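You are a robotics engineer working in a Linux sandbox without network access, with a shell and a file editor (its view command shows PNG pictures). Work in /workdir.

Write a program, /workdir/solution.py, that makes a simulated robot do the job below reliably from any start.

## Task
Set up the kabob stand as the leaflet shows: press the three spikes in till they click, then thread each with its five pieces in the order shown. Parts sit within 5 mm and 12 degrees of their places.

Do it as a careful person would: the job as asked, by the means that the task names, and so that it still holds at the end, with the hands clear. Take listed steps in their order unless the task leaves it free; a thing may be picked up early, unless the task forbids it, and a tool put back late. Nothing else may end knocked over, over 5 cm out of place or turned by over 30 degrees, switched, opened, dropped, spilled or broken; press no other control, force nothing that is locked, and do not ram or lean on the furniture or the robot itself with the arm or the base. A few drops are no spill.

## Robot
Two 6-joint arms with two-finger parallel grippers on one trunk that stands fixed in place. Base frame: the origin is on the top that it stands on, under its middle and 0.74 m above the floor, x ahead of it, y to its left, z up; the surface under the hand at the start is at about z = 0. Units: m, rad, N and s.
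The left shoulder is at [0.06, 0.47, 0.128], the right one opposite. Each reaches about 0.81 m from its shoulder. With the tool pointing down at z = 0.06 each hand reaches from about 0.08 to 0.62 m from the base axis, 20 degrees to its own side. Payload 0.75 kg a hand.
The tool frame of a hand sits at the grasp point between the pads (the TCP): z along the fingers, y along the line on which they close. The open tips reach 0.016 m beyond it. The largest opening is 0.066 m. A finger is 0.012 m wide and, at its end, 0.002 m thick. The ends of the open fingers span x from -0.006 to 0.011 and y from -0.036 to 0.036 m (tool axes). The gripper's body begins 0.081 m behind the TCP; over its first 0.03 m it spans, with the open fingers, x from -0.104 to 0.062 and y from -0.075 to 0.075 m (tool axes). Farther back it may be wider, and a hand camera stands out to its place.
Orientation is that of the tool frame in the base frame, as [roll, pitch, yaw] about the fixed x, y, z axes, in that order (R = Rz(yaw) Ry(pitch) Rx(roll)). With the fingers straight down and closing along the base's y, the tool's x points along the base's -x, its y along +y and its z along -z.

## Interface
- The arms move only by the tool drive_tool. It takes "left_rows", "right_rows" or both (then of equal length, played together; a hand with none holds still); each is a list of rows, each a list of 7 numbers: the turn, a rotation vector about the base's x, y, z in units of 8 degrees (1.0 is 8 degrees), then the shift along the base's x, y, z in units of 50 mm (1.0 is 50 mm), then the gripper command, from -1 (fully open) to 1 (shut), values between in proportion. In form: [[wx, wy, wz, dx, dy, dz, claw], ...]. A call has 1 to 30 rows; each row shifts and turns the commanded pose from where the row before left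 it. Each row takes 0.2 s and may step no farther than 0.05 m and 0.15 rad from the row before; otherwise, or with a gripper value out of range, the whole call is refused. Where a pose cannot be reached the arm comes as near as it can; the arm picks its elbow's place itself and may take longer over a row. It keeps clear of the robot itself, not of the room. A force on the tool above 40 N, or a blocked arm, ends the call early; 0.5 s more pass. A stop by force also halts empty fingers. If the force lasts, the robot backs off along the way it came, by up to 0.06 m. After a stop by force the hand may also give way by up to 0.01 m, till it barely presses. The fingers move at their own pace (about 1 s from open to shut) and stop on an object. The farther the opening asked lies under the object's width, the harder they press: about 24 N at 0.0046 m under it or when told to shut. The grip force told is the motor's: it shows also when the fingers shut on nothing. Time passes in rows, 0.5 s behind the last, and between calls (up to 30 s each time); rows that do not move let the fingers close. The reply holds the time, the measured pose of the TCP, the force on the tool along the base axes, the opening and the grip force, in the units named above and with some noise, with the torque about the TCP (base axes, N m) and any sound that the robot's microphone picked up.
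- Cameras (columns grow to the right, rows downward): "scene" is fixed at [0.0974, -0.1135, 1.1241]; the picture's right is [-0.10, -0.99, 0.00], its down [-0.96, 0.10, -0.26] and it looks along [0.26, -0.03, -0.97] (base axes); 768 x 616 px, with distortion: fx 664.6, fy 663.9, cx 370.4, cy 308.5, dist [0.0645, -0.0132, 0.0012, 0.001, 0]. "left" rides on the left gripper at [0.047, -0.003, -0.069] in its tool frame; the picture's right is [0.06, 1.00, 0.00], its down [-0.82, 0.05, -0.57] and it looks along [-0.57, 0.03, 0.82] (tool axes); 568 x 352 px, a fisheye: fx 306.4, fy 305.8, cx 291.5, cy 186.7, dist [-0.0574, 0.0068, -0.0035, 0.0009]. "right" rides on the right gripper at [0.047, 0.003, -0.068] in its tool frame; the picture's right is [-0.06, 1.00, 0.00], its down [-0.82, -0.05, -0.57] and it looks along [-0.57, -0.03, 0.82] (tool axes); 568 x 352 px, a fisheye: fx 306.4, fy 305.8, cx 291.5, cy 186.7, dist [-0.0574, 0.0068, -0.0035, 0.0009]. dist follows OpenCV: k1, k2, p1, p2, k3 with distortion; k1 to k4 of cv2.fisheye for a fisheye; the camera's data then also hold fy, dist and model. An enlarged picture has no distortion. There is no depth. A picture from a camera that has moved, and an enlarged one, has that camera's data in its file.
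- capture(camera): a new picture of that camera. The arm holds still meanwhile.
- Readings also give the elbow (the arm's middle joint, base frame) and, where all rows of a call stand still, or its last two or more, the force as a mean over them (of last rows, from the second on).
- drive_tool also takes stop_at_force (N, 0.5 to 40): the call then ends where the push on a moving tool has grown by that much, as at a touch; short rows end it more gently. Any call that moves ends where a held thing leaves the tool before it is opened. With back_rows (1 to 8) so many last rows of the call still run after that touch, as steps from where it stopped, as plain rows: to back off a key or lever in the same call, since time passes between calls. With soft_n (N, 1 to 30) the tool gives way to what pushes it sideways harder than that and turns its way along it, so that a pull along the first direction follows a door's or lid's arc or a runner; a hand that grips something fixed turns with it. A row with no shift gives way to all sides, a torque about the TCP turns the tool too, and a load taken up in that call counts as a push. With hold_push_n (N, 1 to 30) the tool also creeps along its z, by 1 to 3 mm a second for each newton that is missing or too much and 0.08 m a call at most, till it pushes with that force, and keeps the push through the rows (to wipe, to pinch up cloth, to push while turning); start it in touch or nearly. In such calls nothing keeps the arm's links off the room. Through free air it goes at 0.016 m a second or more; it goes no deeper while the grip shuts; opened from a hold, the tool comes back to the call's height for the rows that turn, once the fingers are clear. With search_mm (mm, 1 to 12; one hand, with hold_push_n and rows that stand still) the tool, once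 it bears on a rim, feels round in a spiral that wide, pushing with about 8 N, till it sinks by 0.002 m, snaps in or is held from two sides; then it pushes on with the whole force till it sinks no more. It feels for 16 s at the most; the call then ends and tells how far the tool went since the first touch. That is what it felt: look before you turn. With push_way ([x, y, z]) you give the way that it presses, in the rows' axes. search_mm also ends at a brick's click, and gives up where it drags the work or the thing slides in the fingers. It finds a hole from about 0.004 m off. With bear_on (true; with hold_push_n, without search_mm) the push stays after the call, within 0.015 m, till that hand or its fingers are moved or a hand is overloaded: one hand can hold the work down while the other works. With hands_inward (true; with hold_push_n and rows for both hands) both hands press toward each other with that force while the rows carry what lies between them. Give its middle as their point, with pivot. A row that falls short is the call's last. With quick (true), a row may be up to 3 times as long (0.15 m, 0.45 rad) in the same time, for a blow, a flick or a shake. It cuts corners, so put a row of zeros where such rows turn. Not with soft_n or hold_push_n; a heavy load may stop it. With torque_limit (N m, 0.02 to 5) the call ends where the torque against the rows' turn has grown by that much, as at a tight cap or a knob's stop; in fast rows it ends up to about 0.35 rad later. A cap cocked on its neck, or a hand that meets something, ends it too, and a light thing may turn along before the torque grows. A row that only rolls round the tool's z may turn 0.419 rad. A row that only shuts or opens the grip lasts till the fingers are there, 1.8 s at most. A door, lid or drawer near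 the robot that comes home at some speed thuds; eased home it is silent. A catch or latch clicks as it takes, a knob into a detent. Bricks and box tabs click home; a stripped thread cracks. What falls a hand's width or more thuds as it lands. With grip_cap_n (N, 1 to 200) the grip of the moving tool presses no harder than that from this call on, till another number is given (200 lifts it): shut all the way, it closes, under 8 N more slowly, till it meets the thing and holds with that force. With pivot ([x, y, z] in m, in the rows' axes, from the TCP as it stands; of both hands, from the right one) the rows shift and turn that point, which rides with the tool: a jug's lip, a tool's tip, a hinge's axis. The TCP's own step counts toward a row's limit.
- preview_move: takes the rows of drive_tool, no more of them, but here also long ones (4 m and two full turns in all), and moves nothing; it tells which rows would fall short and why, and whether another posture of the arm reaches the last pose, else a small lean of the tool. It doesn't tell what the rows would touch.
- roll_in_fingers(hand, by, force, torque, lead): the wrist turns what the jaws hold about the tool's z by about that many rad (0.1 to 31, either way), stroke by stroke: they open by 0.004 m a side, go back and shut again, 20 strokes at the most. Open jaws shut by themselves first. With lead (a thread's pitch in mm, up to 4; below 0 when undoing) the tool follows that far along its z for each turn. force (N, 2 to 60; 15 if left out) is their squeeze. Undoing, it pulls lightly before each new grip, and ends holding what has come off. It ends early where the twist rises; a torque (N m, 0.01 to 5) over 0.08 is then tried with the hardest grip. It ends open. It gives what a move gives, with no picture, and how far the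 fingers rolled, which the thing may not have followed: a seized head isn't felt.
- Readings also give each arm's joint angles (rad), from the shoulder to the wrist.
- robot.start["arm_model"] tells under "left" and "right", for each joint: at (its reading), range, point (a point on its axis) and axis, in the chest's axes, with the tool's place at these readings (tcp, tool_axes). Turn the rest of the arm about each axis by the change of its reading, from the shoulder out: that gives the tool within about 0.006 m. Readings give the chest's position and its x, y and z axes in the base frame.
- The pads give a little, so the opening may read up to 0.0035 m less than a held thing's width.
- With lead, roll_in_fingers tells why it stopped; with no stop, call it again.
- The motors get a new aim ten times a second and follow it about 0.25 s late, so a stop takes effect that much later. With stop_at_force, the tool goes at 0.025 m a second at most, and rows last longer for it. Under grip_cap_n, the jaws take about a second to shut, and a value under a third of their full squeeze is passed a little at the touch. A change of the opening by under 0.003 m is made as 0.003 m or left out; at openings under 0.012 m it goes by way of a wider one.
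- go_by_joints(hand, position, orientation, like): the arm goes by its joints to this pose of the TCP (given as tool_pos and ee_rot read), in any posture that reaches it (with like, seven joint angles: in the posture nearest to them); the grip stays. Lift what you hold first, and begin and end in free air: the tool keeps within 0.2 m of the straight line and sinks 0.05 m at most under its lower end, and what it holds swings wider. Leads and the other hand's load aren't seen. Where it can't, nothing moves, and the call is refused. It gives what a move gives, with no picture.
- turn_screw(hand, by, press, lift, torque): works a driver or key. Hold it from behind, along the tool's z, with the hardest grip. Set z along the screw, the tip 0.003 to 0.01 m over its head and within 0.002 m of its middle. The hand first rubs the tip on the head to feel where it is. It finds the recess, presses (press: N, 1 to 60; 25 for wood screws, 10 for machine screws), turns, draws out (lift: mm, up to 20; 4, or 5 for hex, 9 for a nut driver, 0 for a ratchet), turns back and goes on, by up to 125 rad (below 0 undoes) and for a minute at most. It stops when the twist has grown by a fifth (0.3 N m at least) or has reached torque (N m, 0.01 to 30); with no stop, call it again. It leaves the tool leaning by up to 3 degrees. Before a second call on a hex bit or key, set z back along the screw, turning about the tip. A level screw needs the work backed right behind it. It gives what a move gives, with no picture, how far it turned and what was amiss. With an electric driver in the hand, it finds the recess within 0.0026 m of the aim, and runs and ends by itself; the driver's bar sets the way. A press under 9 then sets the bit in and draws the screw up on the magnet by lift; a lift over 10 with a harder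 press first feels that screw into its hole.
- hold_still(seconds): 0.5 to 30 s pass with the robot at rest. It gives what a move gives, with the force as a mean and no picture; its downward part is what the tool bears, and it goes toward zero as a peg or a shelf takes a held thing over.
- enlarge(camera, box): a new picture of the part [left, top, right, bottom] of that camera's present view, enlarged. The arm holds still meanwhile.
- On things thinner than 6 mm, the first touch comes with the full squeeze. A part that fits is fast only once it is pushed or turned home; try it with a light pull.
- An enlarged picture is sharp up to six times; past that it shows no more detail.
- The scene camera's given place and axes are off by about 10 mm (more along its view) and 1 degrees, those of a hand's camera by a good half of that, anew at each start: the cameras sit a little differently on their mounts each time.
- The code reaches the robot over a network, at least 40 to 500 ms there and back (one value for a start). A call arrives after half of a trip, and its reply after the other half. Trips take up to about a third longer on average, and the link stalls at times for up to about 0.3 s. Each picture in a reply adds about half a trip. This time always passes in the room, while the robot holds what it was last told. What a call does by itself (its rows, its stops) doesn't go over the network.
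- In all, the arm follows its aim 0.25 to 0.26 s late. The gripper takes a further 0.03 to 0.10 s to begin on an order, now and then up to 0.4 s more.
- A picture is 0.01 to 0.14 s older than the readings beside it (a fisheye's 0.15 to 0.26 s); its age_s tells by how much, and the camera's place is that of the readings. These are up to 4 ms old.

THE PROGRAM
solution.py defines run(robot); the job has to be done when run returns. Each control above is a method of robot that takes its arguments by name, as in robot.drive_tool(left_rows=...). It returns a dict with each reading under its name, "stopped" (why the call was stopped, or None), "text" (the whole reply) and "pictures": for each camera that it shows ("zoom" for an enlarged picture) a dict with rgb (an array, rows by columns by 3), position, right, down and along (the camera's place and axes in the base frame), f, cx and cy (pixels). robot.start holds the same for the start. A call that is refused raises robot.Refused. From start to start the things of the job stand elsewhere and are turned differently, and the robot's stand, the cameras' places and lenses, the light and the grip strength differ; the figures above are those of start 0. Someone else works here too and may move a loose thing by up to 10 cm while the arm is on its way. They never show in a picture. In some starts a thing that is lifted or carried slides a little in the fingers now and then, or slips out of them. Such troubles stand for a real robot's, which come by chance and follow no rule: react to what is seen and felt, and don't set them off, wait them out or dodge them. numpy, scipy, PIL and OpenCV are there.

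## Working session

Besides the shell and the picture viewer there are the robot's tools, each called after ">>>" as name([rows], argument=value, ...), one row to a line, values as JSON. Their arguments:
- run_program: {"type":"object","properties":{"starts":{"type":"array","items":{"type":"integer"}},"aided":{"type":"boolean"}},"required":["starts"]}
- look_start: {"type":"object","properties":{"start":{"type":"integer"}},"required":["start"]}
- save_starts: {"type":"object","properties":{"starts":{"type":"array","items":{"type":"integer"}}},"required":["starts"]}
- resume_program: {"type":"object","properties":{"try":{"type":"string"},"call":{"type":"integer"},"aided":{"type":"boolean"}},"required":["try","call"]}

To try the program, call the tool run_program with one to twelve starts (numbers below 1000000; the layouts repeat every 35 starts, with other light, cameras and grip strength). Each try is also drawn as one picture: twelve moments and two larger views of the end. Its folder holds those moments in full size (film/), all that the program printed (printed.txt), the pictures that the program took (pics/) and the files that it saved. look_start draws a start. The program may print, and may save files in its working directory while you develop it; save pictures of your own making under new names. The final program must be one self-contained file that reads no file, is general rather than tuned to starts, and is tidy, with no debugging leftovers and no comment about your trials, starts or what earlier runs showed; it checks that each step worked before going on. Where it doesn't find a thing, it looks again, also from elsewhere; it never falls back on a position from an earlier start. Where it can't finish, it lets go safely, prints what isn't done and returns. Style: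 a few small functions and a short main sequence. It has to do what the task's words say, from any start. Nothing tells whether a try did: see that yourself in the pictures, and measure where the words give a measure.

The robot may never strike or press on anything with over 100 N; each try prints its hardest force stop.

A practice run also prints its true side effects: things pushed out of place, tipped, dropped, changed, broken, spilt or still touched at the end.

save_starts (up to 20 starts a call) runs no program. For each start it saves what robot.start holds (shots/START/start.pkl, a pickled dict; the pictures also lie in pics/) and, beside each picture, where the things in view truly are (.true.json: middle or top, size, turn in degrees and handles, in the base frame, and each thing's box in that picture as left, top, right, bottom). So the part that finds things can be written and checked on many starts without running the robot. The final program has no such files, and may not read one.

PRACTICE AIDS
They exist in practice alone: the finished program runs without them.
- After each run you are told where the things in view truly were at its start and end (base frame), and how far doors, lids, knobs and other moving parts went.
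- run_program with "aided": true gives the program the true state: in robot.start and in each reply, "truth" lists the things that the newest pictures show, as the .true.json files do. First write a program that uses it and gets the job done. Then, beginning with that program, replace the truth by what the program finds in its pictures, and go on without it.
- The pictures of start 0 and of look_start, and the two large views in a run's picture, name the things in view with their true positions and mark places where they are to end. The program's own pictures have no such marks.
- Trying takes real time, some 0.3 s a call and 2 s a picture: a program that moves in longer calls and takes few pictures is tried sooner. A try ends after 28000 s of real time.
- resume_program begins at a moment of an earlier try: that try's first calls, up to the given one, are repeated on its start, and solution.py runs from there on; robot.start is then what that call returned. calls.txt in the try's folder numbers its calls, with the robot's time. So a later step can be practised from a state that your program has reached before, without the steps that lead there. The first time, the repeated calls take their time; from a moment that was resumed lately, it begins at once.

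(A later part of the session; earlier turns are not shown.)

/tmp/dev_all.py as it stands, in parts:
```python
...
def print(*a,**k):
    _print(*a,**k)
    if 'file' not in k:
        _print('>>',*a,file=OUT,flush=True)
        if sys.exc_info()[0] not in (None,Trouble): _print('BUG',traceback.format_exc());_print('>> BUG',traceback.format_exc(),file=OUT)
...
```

>>> run_program(starts=[1301,1305,1306,1308,1309,1310,1311,1312,1314,1317])

```text
start 1301: the program ran to its end; ended at 2033 s after 1702 calls; force stops 0; side effects: none; picture: runs/052_start1301/film.png
truly, at the start (base frame, m): iron drip pan middle [0.324, -0.17, 0.013], turned -90.0 degrees; zucchini wheel middle [0.438, -0.413, 0.014], turned -97.0 degrees; beef meatball middle [0.166, 0.299, 0.016], turned -108.0 degrees; red onion wheel middle [0.322, -0.652, 0.009], turned -39.0 degrees; paneer cube middle [0.259, -0.002, 0.013], turned 71.0 degrees; yellow tomato middle [0.505, -0.422, 0.016], turned -107.0 degrees; red onion wheel middle [0.34, -0.485, 0.013], turned -88.0 degrees; paneer cube middle [0.363, 0.048, 0.025], turned -157.0 degrees; yellow tomato middle [0.168, -0.238, 0.015], turned -33.0 degrees; zucchini wheel middle [0.197, -0.326, 0.01], turned 98.0 degrees; beef meatball middle [0.37, 0.145, 0.028], turned -88.0 degrees; zucchini wheel middle [0.223, -0.541, 0.014], turned 10.0 degrees; beef meatball middle [0.16, 0.06, 0.016], turned 69.0 degrees; red onion wheel middle [0.243, -0.464, 0.013], turned 155.0 degrees; paneer cube middle [0.348, 0.282, 0.018], turned -141.0 degrees; yellow tomato middle [0.613, -0.527, 0.015], turned 92.0 degrees
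truly, at the end (base frame, m): iron drip pan middle [0.324, -0.17, 0.013], turned -90.0 degrees; zucchini wheel middle [0.323, -0.25, 0.039], turned 11.0 degrees; beef meatball middle [0.324, -0.09, 0.065], turned -90.0 degrees; red onion wheel middle [0.325, -0.25, 0.09], turned 99.0 degrees; paneer cube middle [0.323, -0.25, 0.111], turned 90.0 degrees; yellow tomato middle [0.323, -0.171, 0.085], turned -113.0 degrees; red onion wheel middle [0.324, -0.17, 0.038], turned -113.0 degrees; paneer cube middle [0.324, -0.17, 0.058], turned 180.0 degrees; yellow tomato middle [0.324, -0.091, 0.135], turned -87.0 degrees; zucchini wheel middle [0.324, -0.171, 0.11], turned 38.0 degrees; beef meatball middle [0.325, -0.17, 0.136], turned -148.0 degrees; zucchini wheel middle [0.324, -0.09, 0.039], turned 141.0 degrees; beef meatball middle [0.323, -0.25, 0.065], turned 26.0 degrees; red onion wheel middle [0.325, -0.09, 0.09], turned 127.0 degrees; paneer cube middle [0.323, -0.09, 0.109], turned 90.0 degrees; yellow tomato middle [0.324, -0.251, 0.138], turned 116.0 degrees
the zucchini has left its place in the hand
the meatball has moved
the onion has left its place in the hand
the onion does not go onto its spike
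the onion is not on its spike; looking again
the fingers do not get down beside the paneer
done: three spikes clicked in, five pieces seen seated on each

start 1305: the program ran to its end; ended at 2418 s after 1639 calls; force stops 0; side effects: none; picture: runs/052_start1305/film.png
truly, at the start (base frame, m): iron drip pan middle [0.402, -0.189, 0.013], turned -96.0 degrees; zucchini wheel middle [0.477, -0.398, 0.014], turned -97.0 degrees; beef meatball middle [0.293, 0.202, 0.028], turned 113.0 degrees; red onion wheel middle [0.19, -0.618, 0.009], turned 29.0 degrees; paneer cube middle [0.581, 0.247, 0.013], turned -73.0 degrees; yellow tomato middle [0.201, -0.122, 0.015], turned 134.0 degrees; red onion wheel middle [0.378, -0.469, 0.013], turned -88.0 degrees; paneer cube middle [0.272, 0.283, 0.013], turned 172.0 degrees; yellow tomato middle [0.208, -0.304, 0.015], turned -110.0 degrees; zucchini wheel middle [0.208, -0.228, 0.01], turned -130.0 degrees; beef meatball middle [0.42, 0.145, 0.028], turned -88.0 degrees; zucchini wheel middle [0.591, -0.492, 0.01], turned -129.0 degrees; beef meatball middle [0.28, 0.002, 0.016], turned 105.0 degrees; red onion wheel middle [0.461, -0.541, 0.013], turned -87.0 degrees; paneer cube middle [0.442, 0.003, 0.013], turned -164.0 degrees; yellow tomato middle [0.322, -0.383, 0.019], turned 106.0 degrees
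truly, at the end (base frame, m): iron drip pan middle [0.401, -0.189, 0.013], turned -96.0 degrees; zucchini wheel middle [0.401, -0.19, 0.11], turned -100.0 degrees; beef meatball middle [0.411, -0.11, 0.065], turned 71.0 degrees; red onion wheel middle [0.392, -0.269, 0.09], turned -168.0 degrees; paneer cube middle [0.392, -0.269, 0.111], turned 174.0 degrees; yellow tomato middle [0.41, -0.11, 0.138], turned 30.0 degrees; red onion wheel middle [0.411, -0.111, 0.09], turned 1.0 degrees; paneer cube middle [0.41, -0.11, 0.111], turned 173.0 degrees; yellow tomato middle [0.401, -0.189, 0.085], turned 151.0 degrees; zucchini wheel middle [0.41, -0.11, 0.039], turned 105.0 degrees; beef meatball middle [0.401, -0.189, 0.136], turned -162.0 degrees; zucchini wheel middle [0.392, -0.269, 0.039], turned -85.0 degrees; beef meatball middle [0.392, -0.269, 0.065], turned 55.0 degrees; red onion wheel middle [0.401, -0.19, 0.038], turned -92.0 degrees; paneer cube middle [0.401, -0.189, 0.058], turned 174.0 degrees; yellow tomato middle [0.392, -0.269, 0.138], turned 32.0 degrees
the onion does not go onto its spike
the onion is not on its spike; looking again
the paneer has moved
done: three spikes clicked in, five pieces seen seated on each

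start 1306: the program ran to its end; ended at 2156 s after 1505 calls; force stops 0; side effects: none; picture: runs/052_start1306/film.png
truly, at the start (base frame, m): iron drip pan middle [0.341, -0.115, 0.013], turned -91.0 degrees; zucchini wheel middle [0.488, -0.363, 0.014], turned -97.0 degrees; beef meatball middle [0.584, 0.277, 0.016], turned 114.0 degrees; red onion wheel middle [0.284, -0.368, 0.013], turned -124.0 degrees; paneer cube middle [0.444, 0.322, 0.02], turned -142.0 degrees; yellow tomato middle [0.277, -0.434, 0.019], turned 25.0 degrees; red onion wheel middle [0.39, -0.435, 0.013], turned -88.0 degrees; paneer cube middle [0.343, 0.365, 0.013], turned -38.0 degrees; yellow tomato middle [0.558, -0.562, 0.015], turned -114.0 degrees; zucchini wheel middle [0.47, -0.252, 0.01], turned -14.0 degrees; beef meatball middle [0.412, 0.198, 0.028], turned -90.0 degrees; zucchini wheel middle [0.165, -0.197, 0.01], turned -73.0 degrees; beef meatball middle [0.344, 0.24, 0.028], turned -157.0 degrees; red onion wheel middle [0.265, -0.607, 0.009], turned 109.0 degrees; paneer cube middle [0.23, -0.195, 0.013], turned 42.0 degrees; yellow tomato middle [0.178, -0.295, 0.015], turned -158.0 degrees
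truly, at the end (base frame, m): iron drip pan middle [0.341, -0.115, 0.013], turned -91.0 degrees; zucchini wheel middle [0.339, -0.195, 0.039], turned -79.0 degrees; beef meatball middle [0.344, -0.035, 0.065], turned 62.0 degrees; red onion wheel middle [0.343, -0.034, 0.09], turned -54.0 degrees; paneer cube middle [0.34, -0.115, 0.058], turned 88.0 degrees; yellow tomato middle [0.341, -0.115, 0.085], turned 87.0 degrees; red onion wheel middle [0.342, -0.115, 0.038], turned -71.0 degrees; paneer cube middle [0.342, -0.035, 0.111], turned 178.0 degrees; yellow tomato middle [0.338, -0.194, 0.138], turned -100.0 degrees; zucchini wheel middle [0.341, -0.115, 0.11], turned -21.0 degrees; beef meatball middle [0.339, -0.194, 0.065], turned -134.0 degrees; zucchini wheel middle [0.342, -0.034, 0.039], turned -78.0 degrees; beef meatball middle [0.341, -0.115, 0.136], turned -141.0 degrees; red onion wheel middle [0.338, -0.195, 0.09], turned -127.0 degrees; paneer cube middle [0.339, -0.195, 0.111], turned 89.0 degrees; yellow tomato middle [0.343, -0.035, 0.138], turned 165.0 degrees
the left hand's way down is blocked
a paneer is not where it was seen; looking again
done: three spikes clicked in, five pieces seen seated on each

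start 1308: the program ran to its end; ended at 2350 s after 2001 calls; force stops 0; side effects: none; picture: runs/052_start1308/film.png
truly, at the start (base frame, m): iron drip pan middle [0.387, -0.117, 0.013], turned -93.0 degrees; zucchini wheel middle [0.488, -0.363, 0.014], turned -97.0 degrees; beef meatball middle [0.302, 0.314, 0.028], turned -87.0 degrees; red onion wheel middle [0.125, -0.311, 0.009], turned -123.0 degrees; paneer cube middle [0.352, 0.332, 0.025], turned 71.0 degrees; yellow tomato middle [0.211, -0.268, 0.015], turned 40.0 degrees; red onion wheel middle [0.39, -0.435, 0.013], turned -88.0 degrees; paneer cube middle [0.275, 0.031, 0.013], turned 132.0 degrees; yellow tomato middle [0.287, -0.531, 0.019], turned 78.0 degrees; zucchini wheel middle [0.506, -0.265, 0.01], turned -58.0 degrees; beef meatball middle [0.406, 0.235, 0.028], turned -84.0 degrees; zucchini wheel middle [0.562, -0.407, 0.01], turned -133.0 degrees; beef meatball middle [0.26, 0.125, 0.028], turned -81.0 degrees; red onion wheel middle [0.378, -0.572, 0.009], turned -6.0 degrees; paneer cube middle [0.43, 0.158, 0.025], turned -38.0 degrees; yellow tomato middle [0.48, -0.514, 0.019], turned -33.0 degrees
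truly, at the end (base frame, m): iron drip pan middle [0.386, -0.118, 0.013], turned -93.0 degrees; zucchini wheel middle [0.387, -0.117, 0.11], turned -100.0 degrees; beef meatball middle [0.39, -0.037, 0.065], turned -31.0 degrees; red onion wheel middle [0.391, -0.038, 0.09], turned -69.0 degrees; paneer cube middle [0.391, -0.038, 0.111], turned -2.0 degrees; yellow tomato middle [0.391, -0.039, 0.138], turned -1.0 degrees; red onion wheel middle [0.386, -0.118, 0.038], turned -162.0 degrees; paneer cube middle [0.382, -0.197, 0.111], turned 87.0 degrees; yellow tomato middle [0.382, -0.198, 0.138], turned 65.0 degrees; zucchini wheel middle [0.391, -0.038, 0.039], turned -116.0 degrees; beef meatball middle [0.386, -0.118, 0.136], turned -82.0 degrees; zucchini wheel middle [0.382, -0.197, 0.039], turned -46.0 degrees; beef meatball middle [0.382, -0.198, 0.065], turned -156.0 degrees; red onion wheel middle [0.382, -0.197, 0.09], turned 26.0 degrees; paneer cube middle [0.387, -0.117, 0.058], turned -92.0 degrees; yellow tomato middle [0.386, -0.118, 0.085], turned 21.0 degrees
the fingers do not get down beside the zucchini
the meatball does not go onto its spike
the meatball is not on its spike; looking again
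the fingers did not close on the onion
the paneer does not go onto its spike
the paneer is not on its spike; looking again
the meatball does not go onto its spike
the meatball is not on its spike; looking again
the meatball does not go onto its spike
the meatball is not on its spike; looking again
done: three spikes clicked in, five pieces seen seated on each

start 1309: the program ran to its end; ended at 1738 s after 1423 calls; force stops 0; side effects: none; picture: runs/052_start1309/film.png
truly, at the start (base frame, m): iron drip pan middle [0.374, -0.12, 0.013], turned -90.0 degrees; zucchini wheel middle [0.488, -0.363, 0.014], turned -97.0 degrees; beef meatball middle [0.415, 0.045, 0.016], turned 173.0 degrees; red onion wheel middle [0.197, -0.579, 0.009], turned -60.0 degrees; paneer cube middle [0.333, 0.335, 0.013], turned 19.0 degrees; yellow tomato middle [0.244, -0.277, 0.015], turned -176.0 degrees; red onion wheel middle [0.39, -0.435, 0.013], turned -88.0 degrees; paneer cube middle [0.22, 0.101, 0.013], turned -38.0 degrees; yellow tomato middle [0.329, -0.514, 0.019], turned 109.0 degrees; zucchini wheel middle [0.506, -0.213, 0.01], turned 118.0 degrees; beef meatball middle [0.42, 0.195, 0.028], turned -88.0 degrees; zucchini wheel middle [0.375, -0.356, 0.014], turned 53.0 degrees; beef meatball middle [0.471, 0.047, 0.016], turned 11.0 degrees; red onion wheel middle [0.109, -0.314, 0.009], turned 157.0 degrees; paneer cube middle [0.296, 0.156, 0.025], turned -113.0 degrees; yellow tomato middle [0.158, -0.225, 0.015], turned -159.0 degrees
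truly, at the end (base frame, m): iron drip pan middle [0.374, -0.12, 0.013], turned -90.0 degrees; zucchini wheel middle [0.374, -0.2, 0.039], turned -57.0 degrees; beef meatball middle [0.374, -0.2, 0.065], turned 152.0 degrees; red onion wheel middle [0.374, -0.199, 0.09], turned 105.0 degrees; paneer cube middle [0.374, -0.04, 0.111], turned 1.0 degrees; yellow tomato middle [0.374, -0.119, 0.085], turned 59.0 degrees; red onion wheel middle [0.373, -0.12, 0.038], turned -113.0 degrees; paneer cube middle [0.374, -0.2, 0.111], turned -91.0 degrees; yellow tomato middle [0.374, -0.2, 0.138], turned 167.0 degrees; zucchini wheel middle [0.375, -0.04, 0.039], turned 114.0 degrees; beef meatball middle [0.374, -0.04, 0.065], turned -72.0 degrees; zucchini wheel middle [0.374, -0.121, 0.11], turned 37.0 degrees; beef meatball middle [0.374, -0.12, 0.136], turned -9.0 degrees; red onion wheel middle [0.373, -0.04, 0.09], turned -22.0 degrees; paneer cube middle [0.374, -0.12, 0.058], turned -180.0 degrees; yellow tomato middle [0.373, -0.04, 0.138], turned 90.0 degrees
a paneer is not where it was seen; looking again
done: three spikes clicked in, five pieces seen seated on each

start 1310: the program ran to its end; ended at 1647 s after 1449 calls; force stops 0; side effects: none; picture: runs/052_start1310/film.png
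truly, at the start (base frame, m): iron drip pan middle [0.334, -0.048, 0.013], turned -90.0 degrees; zucchini wheel middle [0.438, -0.313, 0.014], turned -97.0 degrees; beef meatball middle [0.44, 0.117, 0.016], turned -98.0 degrees; red onion wheel middle [0.276, -0.239, 0.009], turned 157.0 degrees; paneer cube middle [0.177, 0.312, 0.018], turned 10.0 degrees; yellow tomato middle [0.377, -0.22, 0.015], turned 127.0 degrees; red onion wheel middle [0.34, -0.385, 0.013], turned -88.0 degrees; paneer cube middle [0.236, 0.211, 0.025], turned 86.0 degrees; yellow tomato middle [0.374, -0.446, 0.019], turned -52.0 degrees; zucchini wheel middle [0.359, -0.544, 0.01], turned -54.0 degrees; beef meatball middle [0.362, 0.261, 0.028], turned -92.0 degrees; zucchini wheel middle [0.619, -0.45, 0.01], turned 152.0 degrees; beef meatball middle [0.331, 0.1, 0.016], turned 157.0 degrees; red onion wheel middle [0.127, -0.21, 0.009], turned -42.0 degrees; paneer cube middle [0.534, 0.255, 0.013], turned -75.0 degrees; yellow tomato middle [0.563, -0.373, 0.015], turned -153.0 degrees
truly, at the end (base frame, m): iron drip pan middle [0.334, -0.048, 0.013], turned -90.0 degrees; zucchini wheel middle [0.335, 0.032, 0.039], turned -148.0 degrees; beef meatball middle [0.334, -0.048, 0.136], turned -83.0 degrees; red onion wheel middle [0.334, -0.048, 0.038], turned 67.0 degrees; paneer cube middle [0.334, 0.032, 0.111], turned 91.0 degrees; yellow tomato middle [0.334, 0.032, 0.138], turned 106.0 degrees; red onion wheel middle [0.335, -0.127, 0.09], turned -18.0 degrees; paneer cube middle [0.335, -0.048, 0.058], turned 0.0 degrees; yellow tomato middle [0.334, -0.127, 0.138], turned 52.0 degrees; zucchini wheel middle [0.334, -0.128, 0.039], turned 33.0 degrees; beef meatball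 middle [0.334, 0.032, 0.065], turned -103.0 degrees; zucchini wheel middle [0.334, -0.048, 0.11], turned -100.0 degrees; beef meatball middle [0.335, -0.128, 0.065], turned 72.0 degrees; red onion wheel middle [0.334, 0.032, 0.09], turned -15.0 degrees; paneer cube middle [0.335, -0.128, 0.111], turned 179.0 degrees; yellow tomato middle [0.333, -0.048, 0.085], turned -141.0 degrees
done: three spikes clicked in, five pieces seen seated on each

start 1311: the program ran to its end; ended at 1756 s after 1414 calls; force stops 0; side effects: none; picture: runs/052_start1311/film.png
truly, at the start (base frame, m): iron drip pan middle [0.312, -0.066, 0.013], turned -90.0 degrees; zucchini wheel middle [0.438, -0.313, 0.014], turned -97.0 degrees; beef meatball middle [0.182, 0.309, 0.028], turned 57.0 degrees; red onion wheel middle [0.28, -0.307, 0.013], turned 21.0 degrees; paneer cube middle [0.179, 0.152, 0.025], turned -78.0 degrees; yellow tomato middle [0.457, -0.132, 0.015], turned 70.0 degrees; red onion wheel middle [0.34, -0.385, 0.013], turned -88.0 degrees; paneer cube middle [0.533, 0.199, 0.013], turned 21.0 degrees; yellow tomato middle [0.446, -0.539, 0.015], turned 28.0 degrees; zucchini wheel middle [0.287, -0.53, 0.01], turned 46.0 degrees; beef meatball middle [0.329, 0.261, 0.028], turned -90.0 degrees; zucchini wheel middle [0.573, -0.398, 0.01], turned -172.0 degrees; beef meatball middle [0.283, 0.123, 0.016], turned 60.0 degrees; red onion wheel middle [0.439, -0.232, 0.009], turned 94.0 degrees; paneer cube middle [0.528, 0.28, 0.013], turned -73.0 degrees; yellow tomato middle [0.153, -0.221, 0.015], turned 82.0 degrees
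truly, at the end (base frame, m): iron drip pan middle [0.312, -0.066, 0.013], turned -90.0 degrees; zucchini wheel middle [0.312, 0.014, 0.039], turned -158.0 degrees; beef meatball middle [0.313, 0.013, 0.065], turned 172.0 degrees; red onion wheel middle [0.312, -0.066, 0.038], turned -69.0 degrees; paneer cube middle [0.312, -0.065, 0.058], turned 179.0 degrees; yellow tomato middle [0.312, 0.013, 0.138], turned 93.0 degrees; red onion wheel middle [0.311, -0.146, 0.09], turned -63.0 degrees; paneer cube middle [0.311, -0.147, 0.111], turned -90.0 degrees; yellow tomato middle [0.311, -0.147, 0.138], turned 178.0 degrees; zucchini wheel middle [0.312, -0.146, 0.039], turned 133.0 degrees; beef meatball middle [0.312, -0.066, 0.136], turned -84.0 degrees; zucchini wheel middle [0.312, -0.066, 0.11], turned -143.0 degrees; beef meatball middle [0.312, -0.145, 0.065], turned 122.0 degrees; red onion wheel middle [0.312, 0.013, 0.09], turned 92.0 degrees; paneer cube middle [0.313, 0.014, 0.111], turned 179.0 degrees; yellow tomato middle [0.312, -0.067, 0.085], turned -39.0 degrees
done: three spikes clicked in, five pieces seen seated on each

start 1312: the program ran to its end; ended at 1773 s after 1488 calls; force stops 0; side effects: none; picture: runs/052_start1312/film.png
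truly, at the start (base frame, m): iron drip pan middle [0.404, -0.172, 0.013], turned -82.0 degrees; zucchini wheel middle [0.488, -0.413, 0.014], turned -97.0 degrees; beef meatball middle [0.184, 0.216, 0.016], turned 155.0 degrees; red onion wheel middle [0.263, -0.075, 0.009], turned -59.0 degrees; paneer cube middle [0.266, 0.011, 0.018], turned 76.0 degrees; yellow tomato middle [0.315, -0.471, 0.019], turned 81.0 degrees; red onion wheel middle [0.39, -0.485, 0.013], turned -88.0 degrees; paneer cube middle [0.386, 0.217, 0.025], turned 77.0 degrees; yellow tomato middle [0.256, -0.212, 0.015], turned -103.0 degrees; zucchini wheel middle [0.188, -0.626, 0.01], turned 117.0 degrees; beef meatball middle [0.42, 0.145, 0.028], turned -88.0 degrees; zucchini wheel middle [0.308, -0.402, 0.014], turned -98.0 degrees; beef meatball middle [0.474, 0.012, 0.016], turned 139.0 degrees; red onion wheel middle [0.45, -0.561, 0.013], turned 81.0 degrees; paneer cube middle [0.312, 0.286, 0.013], turned 4.0 degrees; yellow tomato middle [0.64, -0.395, 0.015], turned -171.0 degrees
truly, at the end (base frame, m): iron drip pan middle [0.404, -0.172, 0.013], turned -82.0 degrees; zucchini wheel middle [0.404, -0.172, 0.11], turned -89.0 degrees; beef meatball middle [0.392, -0.093, 0.065], turned 90.0 degrees; red onion wheel middle [0.392, -0.093, 0.09], turned 1.0 degrees; paneer cube middle [0.404, -0.172, 0.058], turned 8.0 degrees; yellow tomato middle [0.416, -0.251, 0.138], turned 131.0 degrees; red onion wheel middle [0.404, -0.172, 0.038], turned -56.0 degrees; paneer cube middle [0.416, -0.251, 0.111], turned 9.0 degrees; yellow tomato middle [0.392, -0.093, 0.138], turned -93.0 degrees; zucchini wheel middle [0.416, -0.25, 0.039], turned -54.0 degrees; beef meatball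 middle [0.403, -0.172, 0.136], turned -137.0 degrees; zucchini wheel middle [0.392, -0.092, 0.039], turned -149.0 degrees; beef meatball middle [0.416, -0.251, 0.065], turned 84.0 degrees; red onion wheel middle [0.416, -0.25, 0.09], turned 131.0 degrees; paneer cube middle [0.392, -0.093, 0.111], turned 8.0 degrees; steel spike middle [0.404, -0.172, 0.092], turned -103.0 degrees
the zucchini has moved
done: three spikes clicked in, five pieces seen seated on each

start 1314: the program ran to its end; ended at 1898 s after 1394 calls; force stops 0; side effects: none; picture: runs/052_start1314/film.png
truly, at the start (base frame, m): iron drip pan middle [0.4, -0.08, 0.013], turned -87.0 degrees; zucchini wheel middle [0.488, -0.363, 0.014], turned -97.0 degrees; beef meatball middle [0.455, 0.355, 0.016], turned -110.0 degrees; red onion wheel middle [0.622, -0.453, 0.009], turned 119.0 degrees; paneer cube middle [0.332, 0.359, 0.013], turned -57.0 degrees; yellow tomato middle [0.363, -0.263, 0.015], turned -90.0 degrees; red onion wheel middle [0.39, -0.435, 0.013], turned -88.0 degrees; paneer cube middle [0.208, -0.027, 0.013], turned 144.0 degrees; yellow tomato middle [0.331, -0.378, 0.019], turned -121.0 degrees; zucchini wheel middle [0.649, -0.358, 0.01], turned -107.0 degrees; beef meatball middle [0.42, 0.195, 0.028], turned -88.0 degrees; zucchini wheel middle [0.301, -0.465, 0.014], turned -141.0 degrees; beef meatball middle [0.251, 0.273, 0.028], turned -132.0 degrees; red onion wheel middle [0.172, -0.301, 0.009], turned -89.0 degrees; paneer cube middle [0.256, 0.143, 0.025], turned -174.0 degrees; yellow tomato middle [0.389, -0.38, 0.019], turned 74.0 degrees
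truly, at the end (base frame, m): iron drip pan middle [0.4, -0.08, 0.013], turned -87.0 degrees; zucchini wheel middle [0.4, -0.08, 0.11], turned -95.0 degrees; beef meatball middle [0.396, -0.001, 0.065], turned -114.0 degrees; red onion wheel middle [0.405, -0.16, 0.09], turned -160.0 degrees; paneer cube middle [0.395, 0.0, 0.111], turned -177.0 degrees; yellow tomato middle [0.395, -0.001, 0.138], turned -158.0 degrees; red onion wheel middle [0.4, -0.08, 0.038], turned -165.0 degrees; paneer cube middle [0.403, -0.16, 0.111], turned 93.0 degrees; yellow tomato middle [0.399, -0.08, 0.085], turned -88.0 degrees; zucchini wheel middle [0.395, 0.0, 0.039], turned -155.0 degrees; beef meatball middle [0.404, -0.16, 0.065], turned 146.0 degrees; zucchini wheel middle [0.403, -0.16, 0.039], turned -99.0 degrees; beef meatball middle [0.399, -0.081, 0.136], turned -135.0 degrees; red onion wheel middle [0.395, -0.001, 0.09], turned -130.0 degrees; paneer cube middle [0.4, -0.08, 0.058], turned 92.0 degrees; yellow tomato middle [0.403, -0.16, 0.138], turned 97.0 degrees
done: three spikes clicked in, five pieces seen seated on each

start 1317: the program ran to its end; ended at 2450 s after 1663 calls; force stops 0; side effects: none; picture: runs/052_start1317/film.png
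truly, at the start (base frame, m): iron drip pan middle [0.34, -0.154, 0.013], turned -92.0 degrees; zucchini wheel middle [0.488, -0.363, 0.014], turned -97.0 degrees; beef meatball middle [0.359, 0.12, 0.028], turned -107.0 degrees; red onion wheel middle [0.223, -0.191, 0.009], turned -156.0 degrees; paneer cube middle [0.363, 0.236, 0.025], turned -179.0 degrees; yellow tomato middle [0.232, -0.522, 0.015], turned 128.0 degrees; red onion wheel middle [0.39, -0.435, 0.013], turned -88.0 degrees; paneer cube middle [0.222, 0.232, 0.013], turned -152.0 degrees; yellow tomato middle [0.144, -0.217, 0.015], turned -97.0 degrees; zucchini wheel middle [0.456, -0.462, 0.014], turned -2.0 degrees; beef meatball middle [0.42, 0.195, 0.028], turned -88.0 degrees; zucchini wheel middle [0.322, -0.513, 0.014], turned 65.0 degrees; beef meatball middle [0.349, 0.057, 0.016], turned 94.0 degrees; red onion wheel middle [0.377, -0.609, 0.009], turned -10.0 degrees; paneer cube middle [0.332, 0.332, 0.013], turned 127.0 degrees; yellow tomato middle [0.503, -0.162, 0.015], turned -169.0 degrees
truly, at the end (base frame, m): iron drip pan middle [0.34, -0.154, 0.013], turned -92.0 degrees; zucchini wheel middle [0.342, -0.074, 0.039], turned -136.0 degrees; beef meatball middle [0.341, -0.154, 0.136], turned -108.0 degrees; red onion wheel middle [0.342, -0.074, 0.09], turned -105.0 degrees; paneer cube middle [0.338, -0.234, 0.111], turned 179.0 degrees; yellow tomato middle [0.342, -0.074, 0.138], turned 96.0 degrees; red onion wheel middle [0.34, -0.154, 0.038], turned -69.0 degrees; paneer cube middle [0.34, -0.153, 0.058], turned 89.0 degrees; yellow tomato middle [0.34, -0.154, 0.085], turned 153.0 degrees; zucchini wheel middle [0.34, -0.153, 0.11], turned 80.0 degrees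; beef meatball middle [0.343, -0.074, 0.065], turned -85.0 degrees; zucchini wheel middle [0.339, -0.234, 0.039], turned -153.0 degrees; beef meatball middle [0.338, -0.234, 0.065], turned 65.0 degrees; red onion wheel middle [0.339, -0.233, 0.09], turned 106.0 degrees; paneer cube middle [0.343, -0.074, 0.111], turned -1.0 degrees; yellow tomato middle [0.339, -0.234, 0.138], turned -136.0 degrees
the left arm was stopped on its way: stopped in row 6 (left hand): the held thing left the tool; the commanded pose is now the measured one
the paneer is not on its spike; looking again
the fingers do not get down beside the tomato
the fingers do not get down beside the tomato
done: three spikes clicked in, five pieces seen seated on each
```

```bash
cd /workdir && md5sum solution.py solution_final2.py runs/052_start1312/solution.py && ls runs/052_start1312/film && python3 -c "
import cv2
print(cv2.imread('runs/052_start1312/film.png').shape)"
```

```text
ad48cb8a487402328085fd2faa6dd383  solution.py
ad48cb8a487402328085fd2faa6dd383  solution_final2.py
ad48cb8a487402328085fd2faa6dd383  runs/052_start1312/solution.py
00_0s.png
01_49s.png
02_103s.png
03_171s.png
04_273s.png
05_424s.png
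06_643s.png
07_792s.png
08_981s.png
09_1207s.png
10_1484s.png
11_1773s.png
(1000, 1280, 3)
```

View /workdir/runs/052_start1312/film.png

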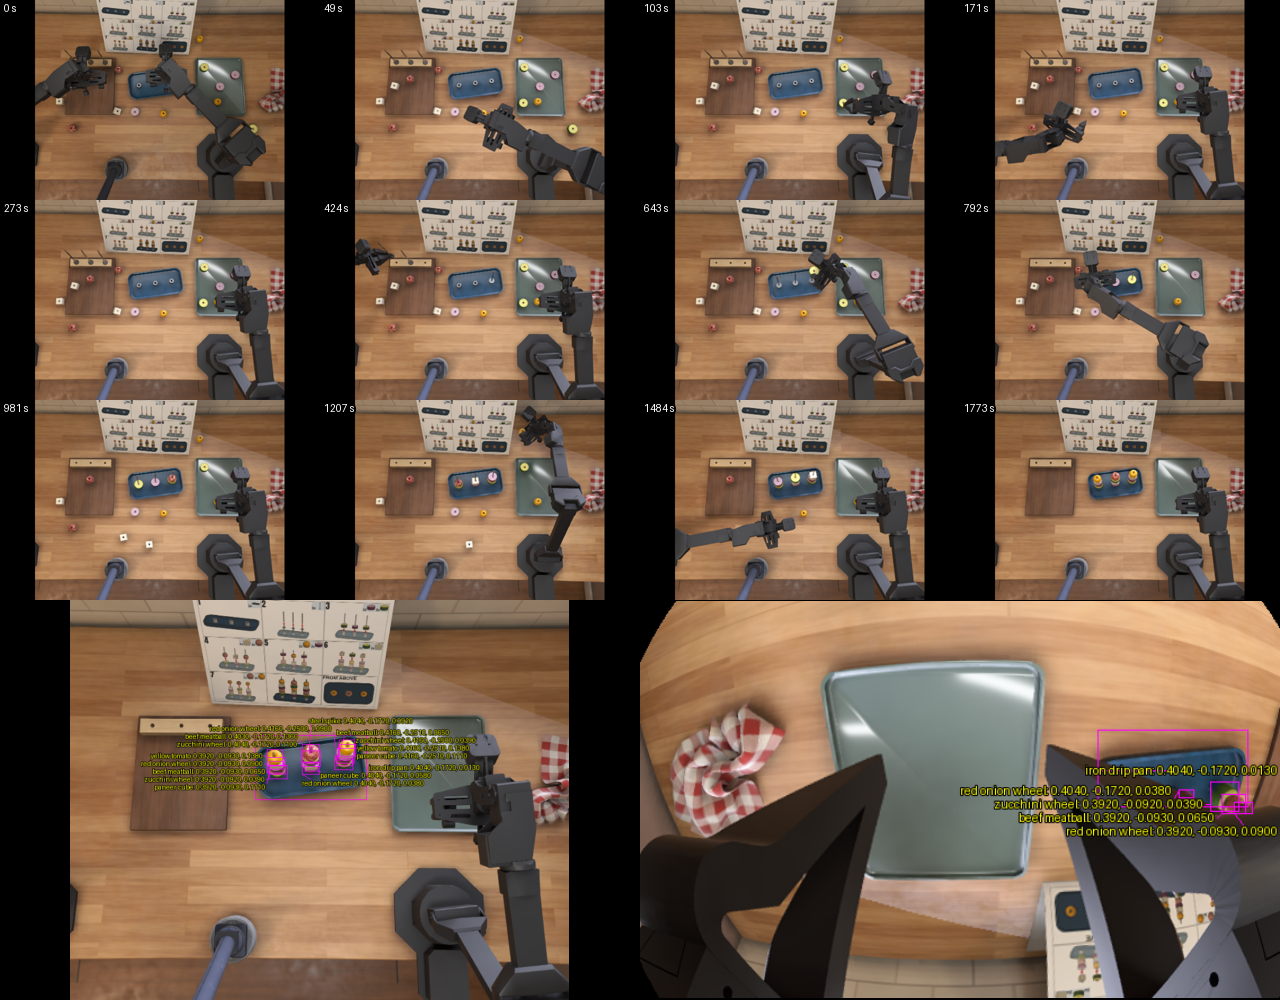

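View /workdir/runs/052_start1301/film.png

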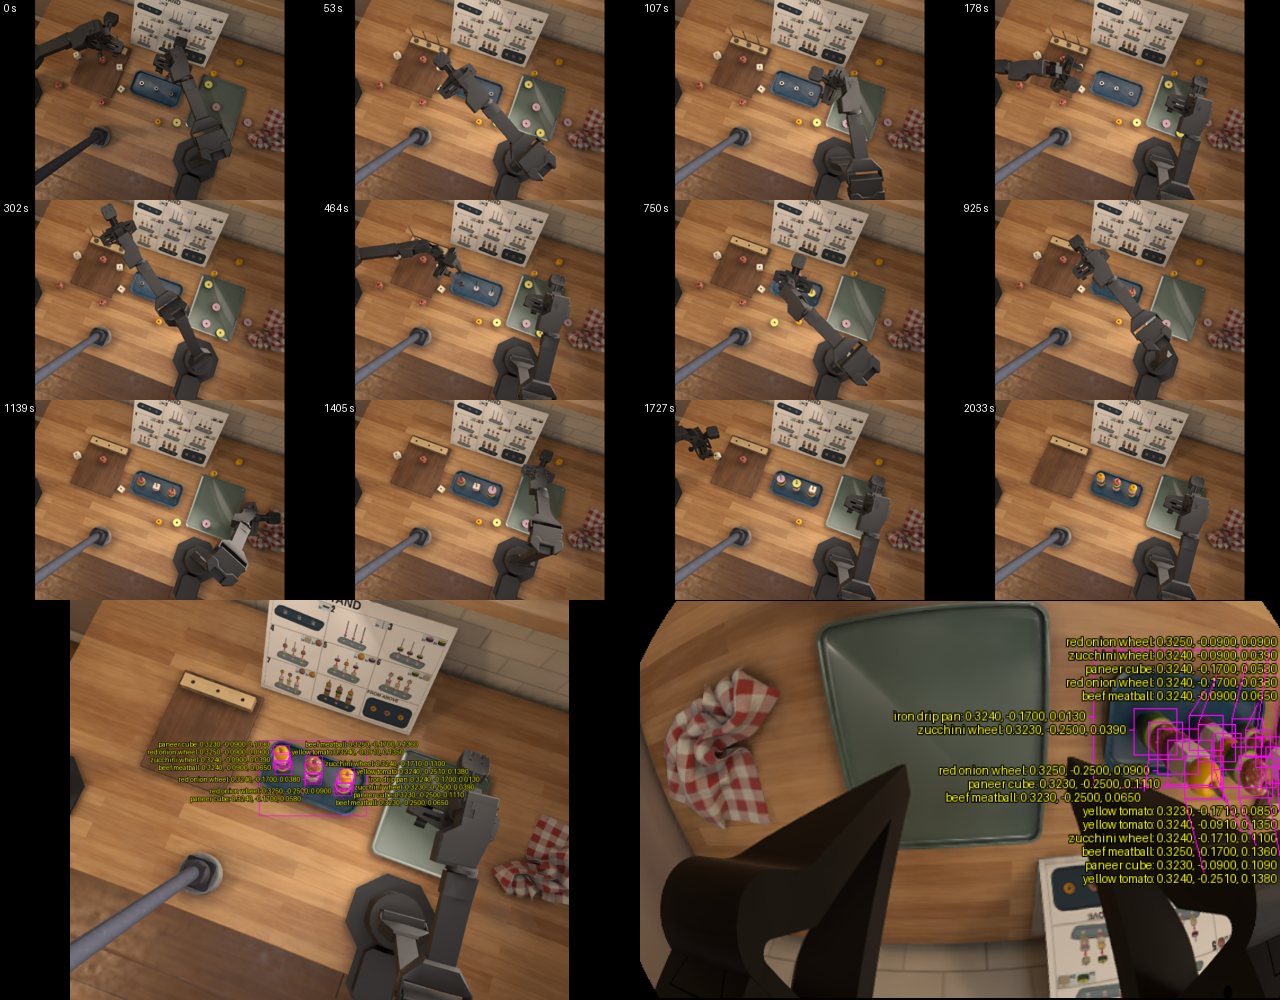

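```bash
cd /workdir && cat dev/thumbs.py | cut -c1-200 && python3 dev/thumbs.py 052_start1312 1560 1773 6 200 /tmp/t.png; awk 'length>120' solution.py | wc -l; grep -n -E "dbg|pickle|open\(|truth|start[0-9]" solution.py | head; python3 -m py_compile solution.py && echo compiles
```

```text
import sys,glob,cv2,numpy as np,json
run,t0,t1,cols,size=sys.argv[1],float(sys.argv[2]),float(sys.argv[3]),int(sys.argv[4]),int(sys.argv[5])
T=[float(l.split()[1]) for l in open(f'runs/{run}/calls.txt') if 'enlarge' in l]
F=sorted(glob.glob(f'runs/{run}/pics/*zoom.png'),key=lambda f:int(f.split('/')[-1].split('_')[0]))
out=[]
for t,f in zip(T,F):
    if t0<=t<=t1:
        im=cv2.imread(f);s=min(size/im.shape[1],.75*size/im.shape[0]);im=cv2.resize(im,None,fx=s,fy=s,interpolation=cv2.INTER_AREA)
        c=np.zeros((int(.75*size)+1,size+1,3),np.uint8);c[:im.shape[0],:im.shape[1]]=im;cv2.putText(c,str(int(t)),(2,12),0,.4,(0,255,255),1);out.append(c)
out+=[out[0]*0]*(-len(out)%cols)
cv2.imwrite(sys.argv[6],np.vstack([np.hstack(out[i:i+cols]) for i in range(0,len(out),cols)]));print(len(T),len(F),len(out))
220 220 30
0
compiles
```

View /tmp/t.png

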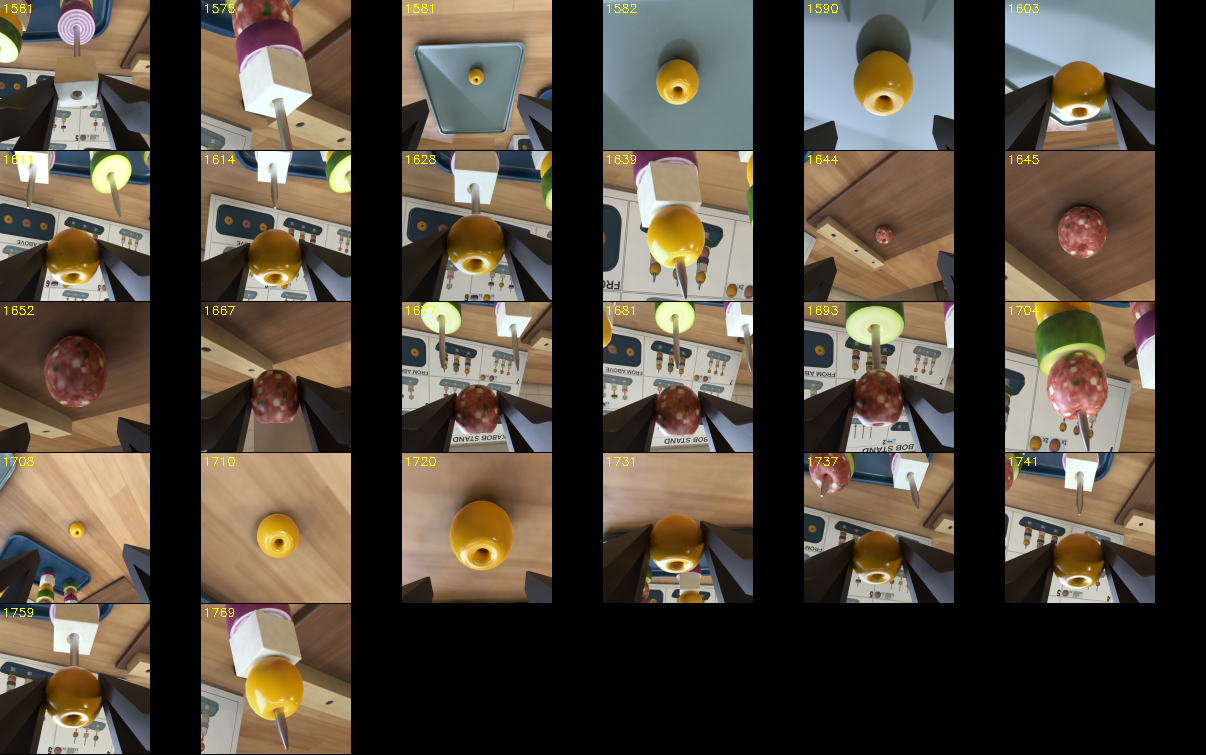

